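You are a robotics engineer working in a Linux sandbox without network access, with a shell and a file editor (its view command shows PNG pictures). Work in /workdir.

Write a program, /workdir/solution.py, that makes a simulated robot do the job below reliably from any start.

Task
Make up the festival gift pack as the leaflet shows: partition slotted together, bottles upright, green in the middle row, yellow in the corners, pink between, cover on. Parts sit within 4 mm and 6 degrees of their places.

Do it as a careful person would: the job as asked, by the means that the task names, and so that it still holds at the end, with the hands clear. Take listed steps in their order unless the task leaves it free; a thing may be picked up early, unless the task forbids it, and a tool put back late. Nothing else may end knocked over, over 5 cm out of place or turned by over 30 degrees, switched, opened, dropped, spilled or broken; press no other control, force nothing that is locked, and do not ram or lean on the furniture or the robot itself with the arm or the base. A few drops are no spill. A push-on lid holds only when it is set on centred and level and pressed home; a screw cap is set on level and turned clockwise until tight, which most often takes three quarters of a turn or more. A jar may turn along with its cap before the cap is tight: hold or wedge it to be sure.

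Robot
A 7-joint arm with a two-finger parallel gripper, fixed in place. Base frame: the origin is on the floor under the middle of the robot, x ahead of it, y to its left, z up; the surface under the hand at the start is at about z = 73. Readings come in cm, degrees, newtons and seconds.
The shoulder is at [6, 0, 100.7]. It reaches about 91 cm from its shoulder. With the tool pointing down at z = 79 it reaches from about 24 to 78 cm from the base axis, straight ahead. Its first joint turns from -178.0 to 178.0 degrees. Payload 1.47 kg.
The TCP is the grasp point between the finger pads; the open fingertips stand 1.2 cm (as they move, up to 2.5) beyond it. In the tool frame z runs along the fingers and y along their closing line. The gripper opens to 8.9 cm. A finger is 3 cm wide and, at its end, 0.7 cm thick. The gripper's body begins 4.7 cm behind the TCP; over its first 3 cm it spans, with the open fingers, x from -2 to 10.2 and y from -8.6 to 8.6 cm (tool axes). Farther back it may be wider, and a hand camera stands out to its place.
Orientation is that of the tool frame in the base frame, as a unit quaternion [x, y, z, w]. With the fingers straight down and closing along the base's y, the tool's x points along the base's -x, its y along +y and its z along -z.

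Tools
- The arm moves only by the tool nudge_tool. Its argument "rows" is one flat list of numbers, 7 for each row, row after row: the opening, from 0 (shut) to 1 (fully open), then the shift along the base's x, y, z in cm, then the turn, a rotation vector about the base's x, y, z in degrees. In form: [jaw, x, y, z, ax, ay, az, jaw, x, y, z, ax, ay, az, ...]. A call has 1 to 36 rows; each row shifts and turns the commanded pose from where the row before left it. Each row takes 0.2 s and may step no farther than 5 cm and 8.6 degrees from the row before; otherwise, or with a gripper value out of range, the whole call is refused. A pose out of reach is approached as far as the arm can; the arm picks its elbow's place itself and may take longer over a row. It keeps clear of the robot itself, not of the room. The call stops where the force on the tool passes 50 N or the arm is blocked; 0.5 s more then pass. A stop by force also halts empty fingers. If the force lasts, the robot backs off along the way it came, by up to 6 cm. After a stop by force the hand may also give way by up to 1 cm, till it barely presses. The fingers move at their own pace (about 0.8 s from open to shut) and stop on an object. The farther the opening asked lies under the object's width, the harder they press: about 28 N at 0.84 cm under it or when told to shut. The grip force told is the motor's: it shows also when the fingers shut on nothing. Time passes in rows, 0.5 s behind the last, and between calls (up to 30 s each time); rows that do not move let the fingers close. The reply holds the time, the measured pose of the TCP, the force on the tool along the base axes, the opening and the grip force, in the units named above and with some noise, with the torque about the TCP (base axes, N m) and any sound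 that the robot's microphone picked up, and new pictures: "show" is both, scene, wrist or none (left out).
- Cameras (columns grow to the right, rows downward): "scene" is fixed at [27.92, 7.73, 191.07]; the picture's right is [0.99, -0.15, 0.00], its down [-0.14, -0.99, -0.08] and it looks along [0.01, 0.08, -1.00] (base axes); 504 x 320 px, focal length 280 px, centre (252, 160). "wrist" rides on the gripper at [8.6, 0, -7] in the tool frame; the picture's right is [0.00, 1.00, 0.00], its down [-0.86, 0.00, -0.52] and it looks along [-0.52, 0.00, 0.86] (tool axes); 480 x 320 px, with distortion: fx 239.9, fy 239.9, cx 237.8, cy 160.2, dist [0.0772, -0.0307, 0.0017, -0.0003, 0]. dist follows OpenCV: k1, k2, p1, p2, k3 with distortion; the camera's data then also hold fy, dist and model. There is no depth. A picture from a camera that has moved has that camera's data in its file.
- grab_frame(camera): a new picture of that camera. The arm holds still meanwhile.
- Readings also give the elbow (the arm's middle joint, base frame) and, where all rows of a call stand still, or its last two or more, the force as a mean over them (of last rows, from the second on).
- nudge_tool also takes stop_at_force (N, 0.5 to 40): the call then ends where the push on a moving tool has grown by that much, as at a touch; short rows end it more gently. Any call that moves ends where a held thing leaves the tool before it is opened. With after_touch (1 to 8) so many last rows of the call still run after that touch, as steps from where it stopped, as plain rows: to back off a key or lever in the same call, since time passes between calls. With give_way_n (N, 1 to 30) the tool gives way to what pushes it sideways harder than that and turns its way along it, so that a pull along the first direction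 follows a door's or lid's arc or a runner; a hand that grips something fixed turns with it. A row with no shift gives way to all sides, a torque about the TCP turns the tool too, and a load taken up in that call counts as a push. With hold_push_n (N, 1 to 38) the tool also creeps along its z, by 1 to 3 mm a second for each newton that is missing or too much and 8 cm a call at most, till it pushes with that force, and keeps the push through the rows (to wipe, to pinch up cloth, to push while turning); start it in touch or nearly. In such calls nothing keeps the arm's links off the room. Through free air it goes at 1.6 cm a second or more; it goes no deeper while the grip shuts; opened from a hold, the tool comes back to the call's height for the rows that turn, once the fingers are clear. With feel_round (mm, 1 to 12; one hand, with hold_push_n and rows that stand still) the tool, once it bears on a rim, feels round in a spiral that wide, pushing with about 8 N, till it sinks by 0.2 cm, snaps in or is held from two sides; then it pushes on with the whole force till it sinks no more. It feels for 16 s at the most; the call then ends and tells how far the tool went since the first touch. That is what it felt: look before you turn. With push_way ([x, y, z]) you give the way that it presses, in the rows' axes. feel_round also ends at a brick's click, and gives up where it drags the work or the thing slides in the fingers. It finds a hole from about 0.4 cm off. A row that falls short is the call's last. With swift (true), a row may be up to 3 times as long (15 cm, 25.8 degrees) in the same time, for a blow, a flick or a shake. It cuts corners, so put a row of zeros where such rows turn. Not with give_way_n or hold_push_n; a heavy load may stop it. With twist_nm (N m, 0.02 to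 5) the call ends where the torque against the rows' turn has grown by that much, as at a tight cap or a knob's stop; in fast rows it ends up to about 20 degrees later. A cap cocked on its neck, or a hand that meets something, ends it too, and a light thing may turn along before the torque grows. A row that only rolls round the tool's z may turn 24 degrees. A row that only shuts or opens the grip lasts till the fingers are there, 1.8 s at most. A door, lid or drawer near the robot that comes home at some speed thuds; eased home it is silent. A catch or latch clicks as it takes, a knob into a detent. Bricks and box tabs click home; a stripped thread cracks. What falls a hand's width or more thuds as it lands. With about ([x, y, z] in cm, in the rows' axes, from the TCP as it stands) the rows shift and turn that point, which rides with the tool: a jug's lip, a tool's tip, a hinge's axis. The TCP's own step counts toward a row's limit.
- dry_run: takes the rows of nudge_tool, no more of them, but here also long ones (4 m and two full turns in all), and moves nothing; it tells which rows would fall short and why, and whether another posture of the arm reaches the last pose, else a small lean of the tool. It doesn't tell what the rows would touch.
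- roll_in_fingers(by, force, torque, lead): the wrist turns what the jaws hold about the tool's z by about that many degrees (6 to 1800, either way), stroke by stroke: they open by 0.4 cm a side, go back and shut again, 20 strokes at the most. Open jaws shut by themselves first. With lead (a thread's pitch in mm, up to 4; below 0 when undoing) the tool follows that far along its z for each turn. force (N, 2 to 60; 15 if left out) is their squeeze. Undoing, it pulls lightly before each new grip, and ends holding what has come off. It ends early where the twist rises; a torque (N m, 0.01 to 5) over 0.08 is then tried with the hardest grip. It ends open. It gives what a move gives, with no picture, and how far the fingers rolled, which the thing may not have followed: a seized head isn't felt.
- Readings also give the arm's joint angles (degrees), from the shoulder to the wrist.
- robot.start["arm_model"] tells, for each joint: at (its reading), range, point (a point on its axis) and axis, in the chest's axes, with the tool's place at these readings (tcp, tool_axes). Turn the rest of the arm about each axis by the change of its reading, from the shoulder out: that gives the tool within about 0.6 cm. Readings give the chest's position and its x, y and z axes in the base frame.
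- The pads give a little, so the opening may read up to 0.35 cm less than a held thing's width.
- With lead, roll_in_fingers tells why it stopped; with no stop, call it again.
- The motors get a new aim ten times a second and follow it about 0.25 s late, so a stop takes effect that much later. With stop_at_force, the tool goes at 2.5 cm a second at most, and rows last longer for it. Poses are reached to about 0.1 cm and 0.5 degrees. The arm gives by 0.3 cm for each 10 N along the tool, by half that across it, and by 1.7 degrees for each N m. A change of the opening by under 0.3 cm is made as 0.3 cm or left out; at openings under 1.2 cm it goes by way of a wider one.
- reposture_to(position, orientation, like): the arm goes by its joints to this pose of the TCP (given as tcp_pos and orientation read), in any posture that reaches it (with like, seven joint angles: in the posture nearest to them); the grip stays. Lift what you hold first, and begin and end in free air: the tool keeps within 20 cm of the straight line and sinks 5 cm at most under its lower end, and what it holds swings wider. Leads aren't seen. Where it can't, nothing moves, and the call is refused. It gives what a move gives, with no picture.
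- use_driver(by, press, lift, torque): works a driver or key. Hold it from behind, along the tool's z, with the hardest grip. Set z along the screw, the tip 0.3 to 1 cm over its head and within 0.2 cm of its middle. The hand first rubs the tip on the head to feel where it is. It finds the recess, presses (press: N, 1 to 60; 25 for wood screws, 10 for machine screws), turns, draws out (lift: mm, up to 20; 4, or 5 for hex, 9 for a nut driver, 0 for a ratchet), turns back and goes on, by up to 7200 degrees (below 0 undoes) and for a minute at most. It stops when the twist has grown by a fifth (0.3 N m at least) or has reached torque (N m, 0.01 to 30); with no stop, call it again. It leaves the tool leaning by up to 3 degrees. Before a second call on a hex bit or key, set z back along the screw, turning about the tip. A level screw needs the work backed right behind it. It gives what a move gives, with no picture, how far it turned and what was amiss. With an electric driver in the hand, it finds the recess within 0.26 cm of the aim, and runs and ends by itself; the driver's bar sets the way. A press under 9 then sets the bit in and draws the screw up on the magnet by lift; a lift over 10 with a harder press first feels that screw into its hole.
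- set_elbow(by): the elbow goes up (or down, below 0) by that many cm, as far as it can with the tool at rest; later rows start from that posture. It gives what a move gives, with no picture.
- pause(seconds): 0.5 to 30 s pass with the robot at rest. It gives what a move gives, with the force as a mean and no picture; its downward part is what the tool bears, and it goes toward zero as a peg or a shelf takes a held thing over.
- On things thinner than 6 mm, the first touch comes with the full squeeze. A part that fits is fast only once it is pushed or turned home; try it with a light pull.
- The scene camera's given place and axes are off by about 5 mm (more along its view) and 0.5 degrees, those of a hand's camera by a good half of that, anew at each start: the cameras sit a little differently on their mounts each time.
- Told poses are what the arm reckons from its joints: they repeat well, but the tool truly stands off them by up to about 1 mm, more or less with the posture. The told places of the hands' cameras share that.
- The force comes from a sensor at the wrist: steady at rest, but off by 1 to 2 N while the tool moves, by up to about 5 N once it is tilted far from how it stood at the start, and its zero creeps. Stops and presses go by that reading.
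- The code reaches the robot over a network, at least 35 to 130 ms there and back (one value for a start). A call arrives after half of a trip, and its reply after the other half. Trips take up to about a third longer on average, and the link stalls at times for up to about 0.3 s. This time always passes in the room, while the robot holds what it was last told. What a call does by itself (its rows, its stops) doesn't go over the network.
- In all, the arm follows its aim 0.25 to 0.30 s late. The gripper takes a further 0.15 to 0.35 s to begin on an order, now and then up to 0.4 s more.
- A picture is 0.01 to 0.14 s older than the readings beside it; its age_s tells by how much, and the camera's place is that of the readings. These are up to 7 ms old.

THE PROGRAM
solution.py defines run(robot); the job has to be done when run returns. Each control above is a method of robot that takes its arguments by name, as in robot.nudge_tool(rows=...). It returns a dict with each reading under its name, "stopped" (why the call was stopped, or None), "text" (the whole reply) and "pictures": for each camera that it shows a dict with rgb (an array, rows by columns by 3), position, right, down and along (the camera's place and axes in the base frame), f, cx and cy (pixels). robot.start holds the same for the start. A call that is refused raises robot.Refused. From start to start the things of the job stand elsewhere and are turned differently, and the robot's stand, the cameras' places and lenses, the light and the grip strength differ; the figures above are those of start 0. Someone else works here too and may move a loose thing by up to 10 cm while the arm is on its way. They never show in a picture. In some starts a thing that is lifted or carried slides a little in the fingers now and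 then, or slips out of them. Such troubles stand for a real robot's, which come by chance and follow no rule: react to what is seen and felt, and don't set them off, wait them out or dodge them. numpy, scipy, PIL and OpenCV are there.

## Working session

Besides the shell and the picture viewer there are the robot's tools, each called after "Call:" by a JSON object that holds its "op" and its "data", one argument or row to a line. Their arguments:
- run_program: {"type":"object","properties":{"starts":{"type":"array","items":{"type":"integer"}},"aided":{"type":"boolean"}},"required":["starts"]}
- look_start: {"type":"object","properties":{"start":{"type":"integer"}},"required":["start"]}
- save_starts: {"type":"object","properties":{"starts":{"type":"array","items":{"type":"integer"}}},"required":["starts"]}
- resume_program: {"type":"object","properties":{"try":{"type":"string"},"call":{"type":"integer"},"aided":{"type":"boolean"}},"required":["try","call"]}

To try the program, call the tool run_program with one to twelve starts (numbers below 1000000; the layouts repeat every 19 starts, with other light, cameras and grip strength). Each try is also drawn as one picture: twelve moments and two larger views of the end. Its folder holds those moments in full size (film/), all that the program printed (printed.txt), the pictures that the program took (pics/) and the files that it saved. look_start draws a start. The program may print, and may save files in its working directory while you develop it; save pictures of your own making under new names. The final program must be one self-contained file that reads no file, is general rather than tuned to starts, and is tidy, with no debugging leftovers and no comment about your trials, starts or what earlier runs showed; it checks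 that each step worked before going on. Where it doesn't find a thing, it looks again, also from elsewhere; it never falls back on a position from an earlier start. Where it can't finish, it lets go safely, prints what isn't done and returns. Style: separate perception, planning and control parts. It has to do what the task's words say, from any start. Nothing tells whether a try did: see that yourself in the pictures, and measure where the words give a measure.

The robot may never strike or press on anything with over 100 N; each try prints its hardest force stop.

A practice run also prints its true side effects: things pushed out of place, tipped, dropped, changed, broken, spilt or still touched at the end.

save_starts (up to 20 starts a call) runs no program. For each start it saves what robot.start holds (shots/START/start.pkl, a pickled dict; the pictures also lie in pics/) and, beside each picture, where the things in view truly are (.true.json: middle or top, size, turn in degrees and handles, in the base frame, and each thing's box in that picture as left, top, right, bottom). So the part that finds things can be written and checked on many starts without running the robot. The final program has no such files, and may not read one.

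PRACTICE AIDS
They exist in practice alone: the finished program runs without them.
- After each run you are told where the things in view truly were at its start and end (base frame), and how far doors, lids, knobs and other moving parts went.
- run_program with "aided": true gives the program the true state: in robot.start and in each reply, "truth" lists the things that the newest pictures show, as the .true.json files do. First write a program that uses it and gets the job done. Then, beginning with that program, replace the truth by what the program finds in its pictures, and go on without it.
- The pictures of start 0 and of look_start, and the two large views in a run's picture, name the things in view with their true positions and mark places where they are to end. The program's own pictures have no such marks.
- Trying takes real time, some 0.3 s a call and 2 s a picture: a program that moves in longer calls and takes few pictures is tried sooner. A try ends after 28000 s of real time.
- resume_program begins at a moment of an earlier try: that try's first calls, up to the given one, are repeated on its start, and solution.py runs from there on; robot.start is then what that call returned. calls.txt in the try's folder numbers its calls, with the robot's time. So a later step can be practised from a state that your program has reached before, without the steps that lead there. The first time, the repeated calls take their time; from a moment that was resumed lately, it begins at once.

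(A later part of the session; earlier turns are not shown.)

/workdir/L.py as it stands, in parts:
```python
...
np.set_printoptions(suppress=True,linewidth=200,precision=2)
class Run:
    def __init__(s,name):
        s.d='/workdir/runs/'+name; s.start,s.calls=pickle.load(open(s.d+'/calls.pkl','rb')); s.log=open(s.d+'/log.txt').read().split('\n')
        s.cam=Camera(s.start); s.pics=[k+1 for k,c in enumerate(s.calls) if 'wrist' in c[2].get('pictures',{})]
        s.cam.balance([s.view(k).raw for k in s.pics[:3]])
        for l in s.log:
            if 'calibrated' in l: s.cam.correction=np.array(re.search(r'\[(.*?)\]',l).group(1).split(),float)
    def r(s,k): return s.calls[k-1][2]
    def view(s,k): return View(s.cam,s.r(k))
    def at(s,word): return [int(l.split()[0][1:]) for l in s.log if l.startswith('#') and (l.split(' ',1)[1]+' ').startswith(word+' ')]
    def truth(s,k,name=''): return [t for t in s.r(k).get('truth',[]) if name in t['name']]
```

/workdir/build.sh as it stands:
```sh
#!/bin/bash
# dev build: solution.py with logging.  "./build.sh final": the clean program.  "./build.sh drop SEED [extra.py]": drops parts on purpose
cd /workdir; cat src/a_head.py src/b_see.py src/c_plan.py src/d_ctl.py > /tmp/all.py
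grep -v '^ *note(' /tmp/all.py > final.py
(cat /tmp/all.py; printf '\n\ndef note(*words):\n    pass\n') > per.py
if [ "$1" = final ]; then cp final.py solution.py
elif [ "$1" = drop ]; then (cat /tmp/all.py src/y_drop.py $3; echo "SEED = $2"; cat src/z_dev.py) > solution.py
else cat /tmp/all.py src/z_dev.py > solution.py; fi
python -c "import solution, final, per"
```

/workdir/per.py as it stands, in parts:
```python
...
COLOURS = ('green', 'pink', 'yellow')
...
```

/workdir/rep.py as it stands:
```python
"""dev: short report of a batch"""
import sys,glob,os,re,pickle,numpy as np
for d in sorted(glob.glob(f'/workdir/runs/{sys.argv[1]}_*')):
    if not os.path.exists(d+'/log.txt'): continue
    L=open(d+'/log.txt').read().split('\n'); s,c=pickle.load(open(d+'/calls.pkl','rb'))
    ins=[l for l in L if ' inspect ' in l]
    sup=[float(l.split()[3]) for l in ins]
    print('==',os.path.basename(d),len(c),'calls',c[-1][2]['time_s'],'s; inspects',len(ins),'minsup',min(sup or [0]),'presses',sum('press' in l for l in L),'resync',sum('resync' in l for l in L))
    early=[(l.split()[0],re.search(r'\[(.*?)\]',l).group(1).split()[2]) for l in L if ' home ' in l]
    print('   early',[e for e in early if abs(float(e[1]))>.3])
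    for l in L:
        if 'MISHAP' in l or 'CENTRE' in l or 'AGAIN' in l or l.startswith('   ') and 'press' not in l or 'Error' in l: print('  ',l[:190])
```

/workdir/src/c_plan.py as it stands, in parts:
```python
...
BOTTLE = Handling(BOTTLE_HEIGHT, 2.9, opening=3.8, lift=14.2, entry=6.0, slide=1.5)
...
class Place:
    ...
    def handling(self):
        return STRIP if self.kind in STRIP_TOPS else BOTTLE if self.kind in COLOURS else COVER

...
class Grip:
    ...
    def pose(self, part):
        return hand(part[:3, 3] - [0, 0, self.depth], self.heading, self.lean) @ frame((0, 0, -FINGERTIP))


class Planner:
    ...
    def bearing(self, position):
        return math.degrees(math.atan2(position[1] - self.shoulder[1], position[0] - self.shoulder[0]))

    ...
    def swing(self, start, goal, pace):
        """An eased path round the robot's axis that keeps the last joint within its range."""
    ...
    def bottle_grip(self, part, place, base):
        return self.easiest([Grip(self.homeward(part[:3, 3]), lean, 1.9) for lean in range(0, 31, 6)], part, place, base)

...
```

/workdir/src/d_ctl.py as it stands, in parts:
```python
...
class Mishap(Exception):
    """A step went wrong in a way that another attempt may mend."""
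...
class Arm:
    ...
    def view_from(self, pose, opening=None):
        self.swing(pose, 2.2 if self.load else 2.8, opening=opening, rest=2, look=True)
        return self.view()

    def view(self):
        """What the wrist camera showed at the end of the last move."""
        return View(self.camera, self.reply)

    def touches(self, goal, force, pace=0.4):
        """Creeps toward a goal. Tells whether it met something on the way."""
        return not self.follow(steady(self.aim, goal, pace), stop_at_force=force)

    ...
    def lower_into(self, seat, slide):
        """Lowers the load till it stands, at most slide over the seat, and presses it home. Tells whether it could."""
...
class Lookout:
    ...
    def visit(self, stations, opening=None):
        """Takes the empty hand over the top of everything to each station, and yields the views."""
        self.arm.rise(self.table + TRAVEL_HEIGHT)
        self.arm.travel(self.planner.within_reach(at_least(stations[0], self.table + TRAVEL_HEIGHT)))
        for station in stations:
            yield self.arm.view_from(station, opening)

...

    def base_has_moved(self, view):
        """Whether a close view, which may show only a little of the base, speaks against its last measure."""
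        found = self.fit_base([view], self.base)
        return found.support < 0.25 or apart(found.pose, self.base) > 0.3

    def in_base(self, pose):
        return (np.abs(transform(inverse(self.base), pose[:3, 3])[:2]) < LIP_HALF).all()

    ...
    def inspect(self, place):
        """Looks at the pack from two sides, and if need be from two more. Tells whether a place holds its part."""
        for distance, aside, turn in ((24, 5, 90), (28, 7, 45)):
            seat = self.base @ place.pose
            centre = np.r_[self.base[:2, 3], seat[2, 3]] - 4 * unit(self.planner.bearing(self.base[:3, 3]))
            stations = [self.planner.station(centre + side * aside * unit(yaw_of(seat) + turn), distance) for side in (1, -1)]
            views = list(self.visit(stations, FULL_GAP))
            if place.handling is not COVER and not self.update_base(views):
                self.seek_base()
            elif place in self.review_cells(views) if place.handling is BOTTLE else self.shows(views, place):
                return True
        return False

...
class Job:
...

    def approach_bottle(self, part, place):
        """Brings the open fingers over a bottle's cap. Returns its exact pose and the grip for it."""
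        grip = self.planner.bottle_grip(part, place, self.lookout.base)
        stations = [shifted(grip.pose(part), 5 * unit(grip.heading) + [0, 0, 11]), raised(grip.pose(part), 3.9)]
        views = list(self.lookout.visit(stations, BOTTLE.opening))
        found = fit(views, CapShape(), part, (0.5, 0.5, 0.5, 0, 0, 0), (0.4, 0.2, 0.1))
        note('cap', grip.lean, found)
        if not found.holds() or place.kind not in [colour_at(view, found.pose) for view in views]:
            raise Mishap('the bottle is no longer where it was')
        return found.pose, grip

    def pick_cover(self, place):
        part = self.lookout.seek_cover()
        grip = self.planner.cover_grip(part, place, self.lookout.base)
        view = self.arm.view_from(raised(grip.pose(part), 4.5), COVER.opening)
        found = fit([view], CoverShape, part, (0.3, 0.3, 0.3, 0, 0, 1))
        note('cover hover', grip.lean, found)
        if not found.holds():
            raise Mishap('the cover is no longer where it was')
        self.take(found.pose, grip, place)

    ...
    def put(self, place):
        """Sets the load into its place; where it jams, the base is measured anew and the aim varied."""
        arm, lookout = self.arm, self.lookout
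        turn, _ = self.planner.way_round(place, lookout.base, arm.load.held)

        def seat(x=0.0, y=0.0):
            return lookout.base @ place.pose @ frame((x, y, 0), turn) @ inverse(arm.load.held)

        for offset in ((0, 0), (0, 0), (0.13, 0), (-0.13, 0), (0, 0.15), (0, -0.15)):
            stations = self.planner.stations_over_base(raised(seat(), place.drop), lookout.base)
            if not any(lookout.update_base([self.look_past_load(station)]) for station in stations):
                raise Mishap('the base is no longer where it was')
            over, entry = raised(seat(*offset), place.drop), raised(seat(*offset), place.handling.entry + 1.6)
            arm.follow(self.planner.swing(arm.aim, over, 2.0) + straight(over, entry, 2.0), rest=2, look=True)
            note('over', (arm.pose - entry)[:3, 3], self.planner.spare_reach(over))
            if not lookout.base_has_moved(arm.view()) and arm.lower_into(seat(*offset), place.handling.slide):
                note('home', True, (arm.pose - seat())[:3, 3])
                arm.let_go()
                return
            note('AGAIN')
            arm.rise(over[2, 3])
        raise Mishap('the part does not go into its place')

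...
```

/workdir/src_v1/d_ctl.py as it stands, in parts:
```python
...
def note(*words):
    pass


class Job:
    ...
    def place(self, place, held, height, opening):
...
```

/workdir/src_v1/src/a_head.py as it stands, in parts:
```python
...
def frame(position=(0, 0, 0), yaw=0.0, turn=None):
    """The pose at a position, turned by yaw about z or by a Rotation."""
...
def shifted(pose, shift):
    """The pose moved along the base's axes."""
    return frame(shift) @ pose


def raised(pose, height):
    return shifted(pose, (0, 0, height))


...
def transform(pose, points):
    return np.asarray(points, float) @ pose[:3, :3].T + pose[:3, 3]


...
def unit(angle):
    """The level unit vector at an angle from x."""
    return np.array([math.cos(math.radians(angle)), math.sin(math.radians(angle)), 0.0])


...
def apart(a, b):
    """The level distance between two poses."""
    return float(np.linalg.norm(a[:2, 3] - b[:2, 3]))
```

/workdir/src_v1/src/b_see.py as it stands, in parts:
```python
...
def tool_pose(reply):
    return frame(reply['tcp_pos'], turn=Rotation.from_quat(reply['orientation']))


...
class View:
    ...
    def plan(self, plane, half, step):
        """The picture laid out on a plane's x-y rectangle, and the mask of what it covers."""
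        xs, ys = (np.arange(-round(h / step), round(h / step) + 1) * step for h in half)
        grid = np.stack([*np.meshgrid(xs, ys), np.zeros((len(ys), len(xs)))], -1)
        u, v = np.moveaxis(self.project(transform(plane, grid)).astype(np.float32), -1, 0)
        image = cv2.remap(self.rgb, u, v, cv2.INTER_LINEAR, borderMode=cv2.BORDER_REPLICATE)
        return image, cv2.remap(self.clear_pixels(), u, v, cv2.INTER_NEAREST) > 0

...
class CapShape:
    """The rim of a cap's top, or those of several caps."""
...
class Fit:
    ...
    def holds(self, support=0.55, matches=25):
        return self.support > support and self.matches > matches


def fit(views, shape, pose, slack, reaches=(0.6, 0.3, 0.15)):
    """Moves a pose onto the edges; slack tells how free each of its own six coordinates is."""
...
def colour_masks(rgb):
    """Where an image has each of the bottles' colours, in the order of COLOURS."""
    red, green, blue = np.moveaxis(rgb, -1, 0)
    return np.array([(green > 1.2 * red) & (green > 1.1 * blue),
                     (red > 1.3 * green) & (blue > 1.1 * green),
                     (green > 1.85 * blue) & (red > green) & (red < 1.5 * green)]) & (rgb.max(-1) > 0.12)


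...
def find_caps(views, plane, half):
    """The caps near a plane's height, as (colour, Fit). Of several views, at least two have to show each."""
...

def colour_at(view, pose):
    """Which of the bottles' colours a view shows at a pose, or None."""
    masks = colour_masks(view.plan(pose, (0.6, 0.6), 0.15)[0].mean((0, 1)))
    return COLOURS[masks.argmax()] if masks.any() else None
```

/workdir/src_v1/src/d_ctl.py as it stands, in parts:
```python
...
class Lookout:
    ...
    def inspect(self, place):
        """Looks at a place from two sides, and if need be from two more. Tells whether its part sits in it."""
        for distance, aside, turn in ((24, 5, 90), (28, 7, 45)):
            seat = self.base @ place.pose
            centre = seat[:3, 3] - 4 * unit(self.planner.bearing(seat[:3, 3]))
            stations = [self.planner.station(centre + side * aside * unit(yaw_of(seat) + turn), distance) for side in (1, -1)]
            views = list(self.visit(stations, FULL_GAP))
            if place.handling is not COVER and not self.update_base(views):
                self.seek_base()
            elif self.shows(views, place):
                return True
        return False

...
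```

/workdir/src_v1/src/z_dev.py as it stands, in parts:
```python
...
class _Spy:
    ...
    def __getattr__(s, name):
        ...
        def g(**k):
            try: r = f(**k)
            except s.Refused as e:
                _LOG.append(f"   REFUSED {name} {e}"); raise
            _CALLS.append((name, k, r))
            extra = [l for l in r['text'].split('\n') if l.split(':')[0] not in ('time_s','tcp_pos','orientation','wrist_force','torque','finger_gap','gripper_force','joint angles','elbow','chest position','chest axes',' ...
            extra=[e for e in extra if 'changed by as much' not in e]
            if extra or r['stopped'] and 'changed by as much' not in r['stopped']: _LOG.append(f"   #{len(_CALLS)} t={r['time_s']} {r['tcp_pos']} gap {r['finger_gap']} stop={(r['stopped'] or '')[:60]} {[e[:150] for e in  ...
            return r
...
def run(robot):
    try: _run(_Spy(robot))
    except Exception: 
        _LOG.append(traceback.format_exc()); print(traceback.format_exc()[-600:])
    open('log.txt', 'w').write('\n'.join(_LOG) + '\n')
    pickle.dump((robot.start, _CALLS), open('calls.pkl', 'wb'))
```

View /workdir/v/a.png

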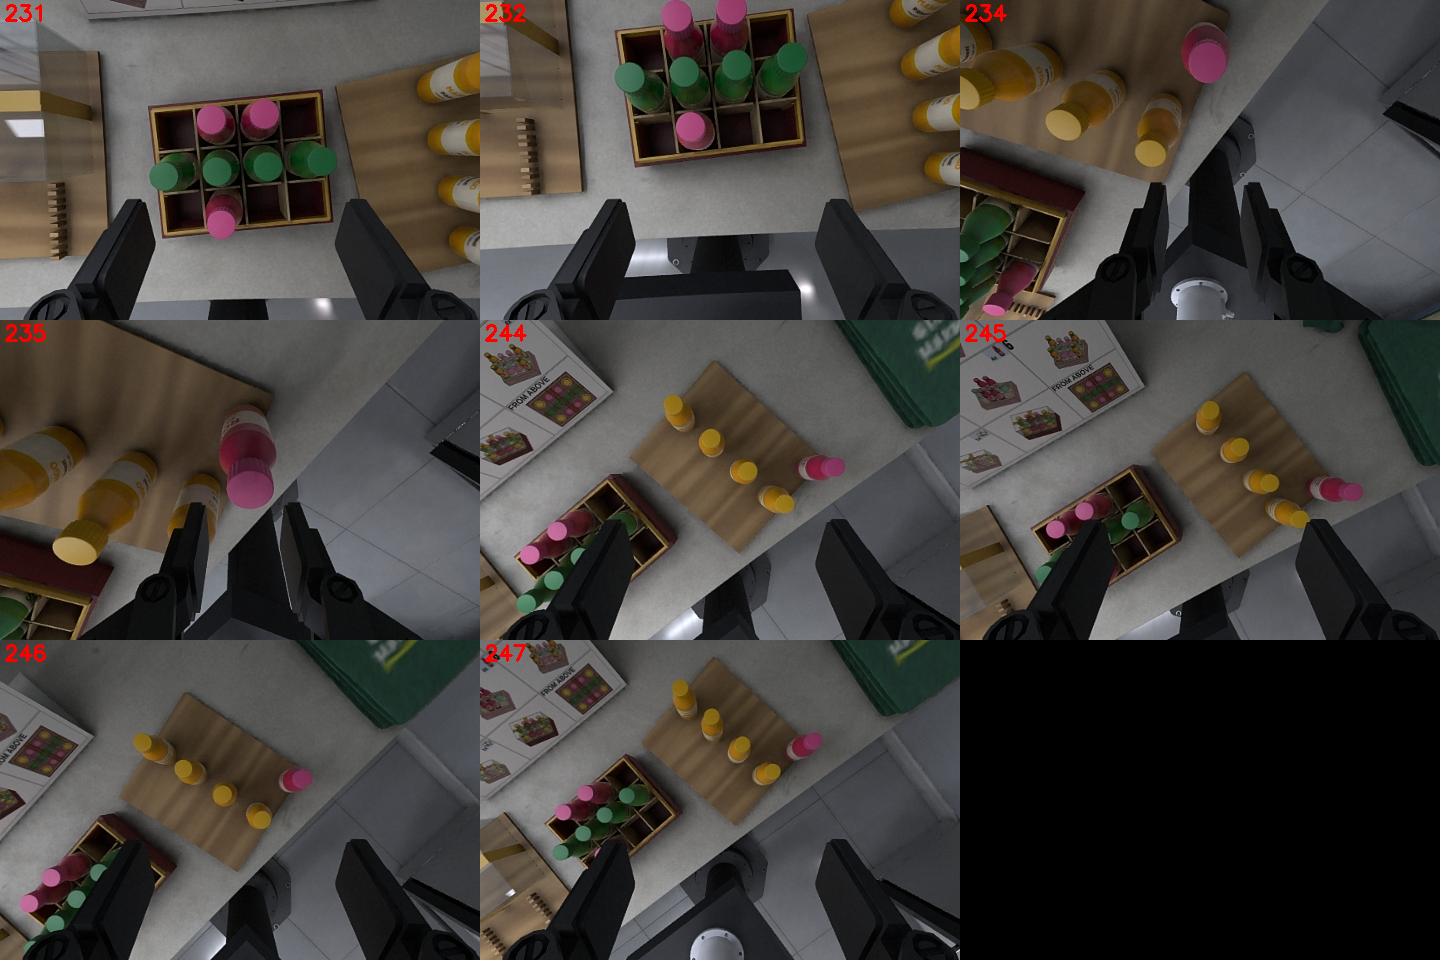

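```bash
cd /workdir && cat > ed.py <<'E'
def sub(path, old, new):
    s=open(path).read(); assert s.count(old)==1,(old,s.count(old)); open(path,'w').write(s.replace(old,new))
def span(path, a, b, new):
    s=open(path).read(); assert s.count(a)==1,(a,s.count(a)); i=s.index(a); j=s.index(b,i); open(path,'w').write(s[:i]+new+s[j:])
A='src/a_head.py'; B='src/b_see.py'; C='src/c_plan.py'; D='src/d_ctl.py'
E
python - <<'E'
from ed import *
sub(D,"centre = np.r_[self.base[:2, 3], seat[2, 3]] - 4 * unit(self.planner.bearing(self.base[:3, 3]))","centre = seat[:3, 3] - 4 * unit(self.planner.bearing(seat[:3, 3]))")
sub(D,"Looks at the pack from two sides, and if need be from two more. Tells whether a place holds its part.","Looks at a place from two sides, and if need be from two more. Tells whether its part sits in it.")
span(D,"    def base_has_moved(self, view):","    def in_base(self, pose):","")
span(D,"    def approach_bottle(self, part, place):","    def pick_cover(self, place):",'''    def approach_bottle(self, part, place):
        """Brings the open fingers over a bottle's cap. Returns its exact pose and the grip for it."""
        grip = self.planner.bottle_grip(part, place, self.lookout.base)
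        first, = self.lookout.visit([shifted(grip.pose(part), 4 * unit(grip.heading) + [0, 0, 11])], BOTTLE.opening)
        caps = [found.pose for colour, found in find_caps([first], part, (4, 4))
                if colour == place.kind and apart(found.pose, part) < 2.0]
        if caps:
            second = self.arm.view_from(raised(grip.pose(caps[0]), 3.9))
            found = fit([first, second], CapShape(), caps[0], (0.5, 0.5, 0.5, 0, 0, 0), (0.4, 0.2, 0.1))
            note('cap', grip.lean, found)
            if found.holds():
                return found.pose, grip
        raise Mishap('the bottle is no longer where it was')

''')
span(D,"            over, entry = raised(","                note('home'",'''            over = raised(seat(*offset), place.drop)
            arm.swing(over, 2.0, rest=2)
            if arm.touches(raised(seat(*offset), place.handling.entry + 1.6), 5.0, 0.5):
                raise Mishap('something is in the way over the pack')
            if arm.lower_into(seat(*offset), place.handling.slide):
''')
span(B,"def colour_at(view, pose):","\n\n","")
E
tail -5 src/b_see.py; ./build.sh; cat > t40.py <<'E'
# single-view cap detection on the approach views of earlier runs
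from L import *
import glob,os,sys
n=0;bad=[]
for d in sorted(glob.glob('runs/01[68]_*')):
    R=Run(os.path.basename(d)); errs=[]
    for k in R.at('cap'):
        v=R.view(k-1); v2=R.view(k); T=tool_pose(R.r(k))
        tr=min(R.truth(k,'bottle'),key=lambda t:np.hypot(*(np.array(t['centre'][:2])-transform(T,(0,0,2.5))[:2])))
        col={'khus':'green','rose':'pink','mang':'yellow'}[tr['name'][:4]]
        for dz in (0,.8,-.8):
            part=frame(np.array(tr['centre'])+[.3,.3,6.25+dz])
            caps=[f.pose for c,f in find_caps([v],part,(4,4)) if c==col and apart(f.pose,part)<2]
            n+=1
            if not caps: bad.append((d[5:],k,col,dz)); continue
            f=fit([v,v2],CapShape(),caps[0],(0.5, 0.5, 0.5, 0, 0, 0), (0.4, 0.2, 0.1))
            errs.append([f.support,*np.abs(f.pose[:3,3]-np.array(tr['centre'])-[0,0,6.2])])
    errs=np.array(errs); print(d,errs[:,0].min().round(2),errs[:,1:].max(0))
print(n,bad)
E
python t40.py
```

```text
runs/016_start11 0.81 [0.07 0.07 0.26]
runs/016_start13 0.74 [0.1  0.07 0.19]
runs/016_start14 0.66 [0.11 0.06 0.18]
runs/016_start15 0.8 [0.26 0.06 0.36]
runs/016_start16 0.64 [0.13 0.04 0.16]
runs/016_start17 0.66 [0.12 0.05 0.19]
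runs/016_start18 0.68 [0.07 0.15 0.1 ]
runs/016_start2 0.71 [0.27 0.07 0.44]
runs/016_start4 0.82 [0.19 0.39 0.56]
runs/016_start6 0.82 [0.12 0.14 0.2 ]
runs/016_start8 0.77 [0.65 0.25 0.58]
runs/016_start9 0.71 [0.12 0.1  0.14]
runs/018_start20 0.67 [1.78 0.55 0.4 ]
runs/018_start21 0.77 [0.28 0.08 0.22]
runs/018_start22 0.61 [0.07 0.07 0.2 ]
runs/018_start23 0.84 [0.27 0.4  0.64]
runs/018_start24 0.7 [0.11 0.12 0.15]
runs/018_start25 0.72 [0.14 0.18 0.32]
705 [('016_start11', 122, 'green', -0.8), ('016_start11', 137, 'green', -0.8), ('016_start11', 167, 'pink', -0.8), ('016_start11', 197, 'pink', -0.8), ('016_start11', 227, 'yellow', 0.8), ('016_start11', 242, 'yellow', -0.8), ('016_start11', 257, 'yellow', -0.8), ('016_start11', 272, 'green', 0), ('016_start11', 272, 'green', 0.8), ('016_start11', 272, 'green', -0.8), ('016_start13', 137, 'green', -0.8), ('016_start13', 167, 'green', 0.8), ('016_start13', 182, 'pink', -0.8), ('016_start13', 197, 'pink', -0.8), ('016_start13', 212, 'pink', -0.8), ('016_start13', 227, 'pink', 0.8), ('016_start13', 227, 'pink', -0.8), ('016_start13', 242, 'yellow', -0.8), ('016_start13', 257, 'yellow', -0.8), ('016_start13', 287, 'yellow', -0.8), ('016_start14', 139, 'green', 0.8), ('016_start14', 154, 'green', -0.8), ('016_start14', 169, 'pink', -0.8), ('016_start14', 184, 'pink', -0.8), ('016_start14', 199, 'pink', -0.8), ('016_start14', 214, 'yellow', 0), ('016_start14', 214, 'yellow', 0.8), ('016_start14', 214, 'yellow', -0.8), ('016_start14', 229, 'yellow', -0.8), ('016_start14', 244, 'yellow', 0), ('016_start14', 244, 'yellow', -0.8), ('016_start14', 259, 'yellow', 0), ('016_start14', 259, 'yellow', 0.8), ('016_start14', 259, 'yellow', -0.8), ('016_start14', 274, 'yellow', 0.8), ('016_start14', 274, 'yellow', -0.8), ('016_start15',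 109, 'green', 0.8), ('016_start15', 124, 'green', 0.8), ('016_start15', 139, 'green', 0.8), ('016_start15', 154, 'green', 0.8), ('016_start15', 184, 'pink', -0.8), ('016_start15', 199, 'yellow', 0), ('016_start15', 199, 'yellow', 0.8), ('016_start15', 199, 'yellow', -0.8), ('016_start15', 221, 'green', 0), ('016_start15', 221, 'green', 0.8), ('016_start15', 221, 'green', -0.8), ('016_start15', 236, 'pink', -0.8), ('016_start15', 251, 'yellow', -0.8), ('016_start15', 266, 'yellow', -0.8), ('016_start15', 281, 'yellow', 0), ('016_start15', 281, 'yellow', 0.8), ('016_start15', 281, 'yellow', -0.8), ('016_start15', 296, 'yellow', 0.8), ('016_start15', 296, 'yellow', -0.8), ('016_start16', 121, 'green', -0.8), ('016_start16', 136, 'green', 0), ('016_start16', 136, 'green', 0.8), ('016_start16', 151, 'green', -0.8), ('016_start16', 166, 'green', -0.8), ('016_start16', 196, 'pink', -0.8), ('016_start16', 226, 'yellow', -0.8), ('016_start16', 241, 'yellow', 0), ('016_start16', 241, 'yellow', 0.8), ('016_start16', 241, 'yellow', -0.8), ('016_start16', 271, 'yellow', -0.8), ('016_start16', 286, 'yellow', 0), ('016_start16', 301, 'yellow', 0), ('016_start16', 301, 'yellow', 0.8), ('016_start16', 301, 'yellow', -0.8), ('016_start17', 109, 'green', 0.8), ('016_start17', 124, 'green', 0.8), ('016_start17', 139, 'green', 0.8), ('016_start17', 154, 'green', 0.8), ('016_start17', 169, 'yellow', -0.8), ('016_start17', 184, 'pink', -0.8), ('016_start17', 214, 'pink', -0.8), ('016_start17', 229, 'yellow', 0.8), ('016_start17', 229, 'yellow', -0.8), ('016_start17', 244, 'yellow', -0.8), ('016_start17', 259, 'yellow', 0), ('016_start17', 259, 'yellow', 0.8), ('016_start17', 259, 'yellow', -0.8), ('016_start18', 122, 'green', 0.8), ('016_start18', 152, 'green', 0.8), ('016_start18', 167, 'pink',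 0.8), ('016_start18', 167, 'pink', -0.8), ('016_start18', 185, 'pink', 0.8), ('016_start18', 185, 'pink', -0.8), ('016_start18', 200, 'pink', 0.8), ('016_start18', 200, 'pink', -0.8), ('016_start18', 215, 'pink', -0.8), ('016_start18', 230, 'yellow', 0.8), ('016_start18', 230, 'yellow', -0.8), ('016_start18', 245, 'yellow', -0.8), ('016_start18', 260, 'yellow', 0.8), ('016_start18', 260, 'yellow', -0.8), ('016_start18', 275, 'green', 0), ('016_start18', 275, 'green', 0.8), ('016_start18', 275, 'green', -0.8), ('016_start2', 115, 'green', 0), ('016_start2', 115, 'green', -0.8), ('016_start2', 130, 'green', 0.8), ('016_start2', 130, 'green', -0.8), ('016_start2', 160, 'green', -0.8), ('016_start2', 175, 'pink', -0.8), ('016_start2', 190, 'pink', -0.8), ('016_start2', 220, 'pink', 0.8), ('016_start2', 220, 'pink', -0.8), ('016_start2', 235, 'yellow', -0.8), ('016_start2', 265, 'yellow', -0.8), ('016_start2', 280, 'yellow', -0.8), ('016_start4', 108, 'green', 0.8), ('016_start4', 108, 'green', -0.8), ('016_start4', 123, 'green', -0.8), ('016_start4', 138, 'green', -0.8), ('016_start4', 153, 'green', -0.8), ('016_start4', 170, 'green', -0.8), ('016_start4', 189, 'green', -0.8), ('016_start4', 204, 'pink', -0.8), ('016_start4', 234, 'pink', 0.8), ('016_start4', 234, 'pink', -0.8), ('016_start4', 249, 'pink', 0.8), ('016_start4', 249, 'pink', -0.8), ('016_start4', 264, 'yellow', -0.8), ('016_start4', 279, 'yellow', 0.8), ('016_start4', 311, 'yellow', -0.8), ('016_start4', 326, 'yellow', -0.8), ('016_start6', 107, 'green', 0.8), ('016_start6', 122, 'green', -0.8), ('016_start6', 152, 'green', -0.8), ('016_start6', 182, 'pink', 0.8), ('016_start6', 182, 'pink', -0.8), ('016_start6', 197, 'yellow', 0), ('016_start6', 197, 'yellow', 0.8), ('016_start6', 197, 'yellow', -0.8), ('016_start6',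 212, 'pink', 0.8), ('016_start6', 212, 'pink', -0.8), ('016_start6', 227, 'yellow', -0.8), ('016_start6', 242, 'yellow', -0.8), ('016_start6', 257, 'yellow', 0), ('016_start6', 257, 'yellow', 0.8), ('016_start6', 257, 'yellow', -0.8), ('016_start6', 272, 'yellow', -0.8), ('016_start8', 146, 'green', -0.8), ('016_start8', 161, 'green', 0.8), ('016_start8', 191, 'pink', -0.8), ('016_start8', 206, 'pink', -0.8), ('016_start8', 221, 'yellow', 0), ('016_start8', 221, 'yellow', 0.8), ('016_start8', 221, 'yellow', -0.8), ('016_start8', 236, 'pink', -0.8), ('016_start8', 251, 'yellow', -0.8), ('016_start8', 266, 'yellow', -0.8), ('016_start8', 296, 'yellow', -0.8), ('016_start9', 124, 'green', 0.8), ('016_start9', 124, 'green', -0.8), ('016_start9', 139, 'green', 0.8), ('016_start9', 154, 'green', 0.8), ('016_start9', 169, 'green', 0.8), ('016_start9', 184, 'pink', -0.8), ('016_start9', 214, 'pink', 0.8), ('016_start9', 214, 'pink', -0.8), ('016_start9', 229, 'yellow', 0), ('016_start9', 229, 'yellow', 0.8), ('016_start9', 229, 'yellow', -0.8), ('016_start9', 244, 'yellow', -0.8), ('016_start9', 274, 'yellow', -0.8), ('016_start9', 289, 'yellow', 0), ('016_start9', 289, 'yellow', 0.8), ('016_start9', 289, 'yellow', -0.8), ('018_start20', 107, 'green', 0.8), ('018_start20', 122, 'green', 0.8), ('018_start20', 137, 'green', 0.8), ('018_start20', 152, 'green', 0), ('018_start20', 152, 'green', 0.8), ('018_start20', 167, 'pink', 0.8), ('018_start20', 167, 'pink', -0.8), ('018_start20', 183, 'yellow', 0.8), ('018_start20', 198, 'pink', 0.8), ('018_start20', 213, 'yellow', 0), ('018_start20', 213, 'yellow', 0.8), ('018_start20', 213, 'yellow', -0.8), ('018_start20', 228, 'yellow', -0.8), ('018_start20', 247, 'yellow', -0.8), ('018_start20', 262, 'yellow', 0.8), ('018_start20', 262, 'yellow',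 -0.8), ('018_start20', 277, 'pink', 0), ('018_start20', 277, 'pink', 0.8), ('018_start21', 144, 'green', 0.8), ('018_start21', 159, 'green', 0.8), ('018_start21', 172, 'green', 0.8), ('018_start21', 172, 'green', -0.8), ('018_start21', 202, 'pink', -0.8), ('018_start21', 235, 'pink', -0.8), ('018_start21', 265, 'pink', -0.8), ('018_start21', 280, 'pink', -0.8), ('018_start21', 295, 'yellow', -0.8), ('018_start21', 352, 'yellow', 0.8), ('018_start21', 352, 'yellow', -0.8), ('018_start21', 382, 'yellow', -0.8), ('018_start21', 412, 'yellow', 0.8), ('018_start21', 412, 'yellow', -0.8), ('018_start21', 441, 'yellow', 0.8), ('018_start21', 441, 'yellow', -0.8), ('018_start21', 475, 'yellow', -0.8), ('018_start22', 109, 'green', 0.8), ('018_start22', 124, 'green', 0.8), ('018_start22', 139, 'green', 0.8), ('018_start22', 169, 'pink', -0.8), ('018_start22', 184, 'yellow', 0.8), ('018_start22', 184, 'yellow', -0.8), ('018_start22', 199, 'pink', -0.8), ('018_start22', 214, 'yellow', 0.8), ('018_start22', 247, 'yellow', 0), ('018_start22', 247, 'yellow', 0.8), ('018_start22', 247, 'yellow', -0.8), ('018_start22', 262, 'yellow', 0.8), ('018_start22', 277, 'yellow', 0), ('018_start22', 277, 'yellow', 0.8), ('018_start22', 277, 'yellow', -0.8), ('018_start23', 107, 'green', 0.8), ('018_start23', 107, 'green', -0.8), ('018_start23', 122, 'green', -0.8), ('018_start23', 152, 'green', 0.8), ('018_start23', 167, 'pink', -0.8), ('018_start23', 182, 'yellow', -0.8), ('018_start23', 197, 'pink', -0.8), ('018_start23', 212, 'pink', -0.8), ('018_start23', 227, 'yellow', -0.8), ('018_start23', 268, 'yellow', -0.8), ('018_start23', 293, 'yellow', -0.8), ('018_start24', 108, 'green', 0.8), ('018_start24', 138, 'green', -0.8), ('018_start24', 171, 'green', -0.8), ('018_start24', 186, 'pink', 0),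 ('018_start24', 186, 'pink', 0.8), ('018_start24', 186, 'pink', -0.8), ('018_start24', 201, 'pink', -0.8), ('018_start24', 216, 'yellow', 0), ('018_start24', 216, 'yellow', 0.8), ('018_start24', 216, 'yellow', -0.8), ('018_start24', 234, 'pink', -0.8), ('018_start24', 252, 'pink', -0.8), ('018_start24', 270, 'pink', -0.8), ('018_start24', 303, 'yellow', 0.8), ('018_start25', 111, 'green', 0.8), ('018_start25', 141, 'green', 0.8), ('018_start25', 156, 'green', 0.8), ('018_start25', 171, 'pink', -0.8), ('018_start25', 186, 'pink', 0.8), ('018_start25', 186, 'pink', -0.8), ('018_start25', 201, 'yellow', 0), ('018_start25', 201, 'yellow', 0.8), ('018_start25', 201, 'yellow', -0.8), ('018_start25', 216, 'pink', 0.8), ('018_start25', 216, 'pink', -0.8), ('018_start25', 231, 'yellow', -0.8), ('018_start25', 246, 'yellow', -0.8), ('018_start25', 261, 'yellow', 0), ('018_start25', 261, 'yellow', 0.8), ('018_start25', 261, 'yellow', -0.8), ('018_start25', 276, 'yellow', 0.8), ('018_start25', 276, 'yellow', -0.8), ('018_start25', 291, 'yellow', 0.8), ('018_start25', 291, 'yellow', -0.8)]
```

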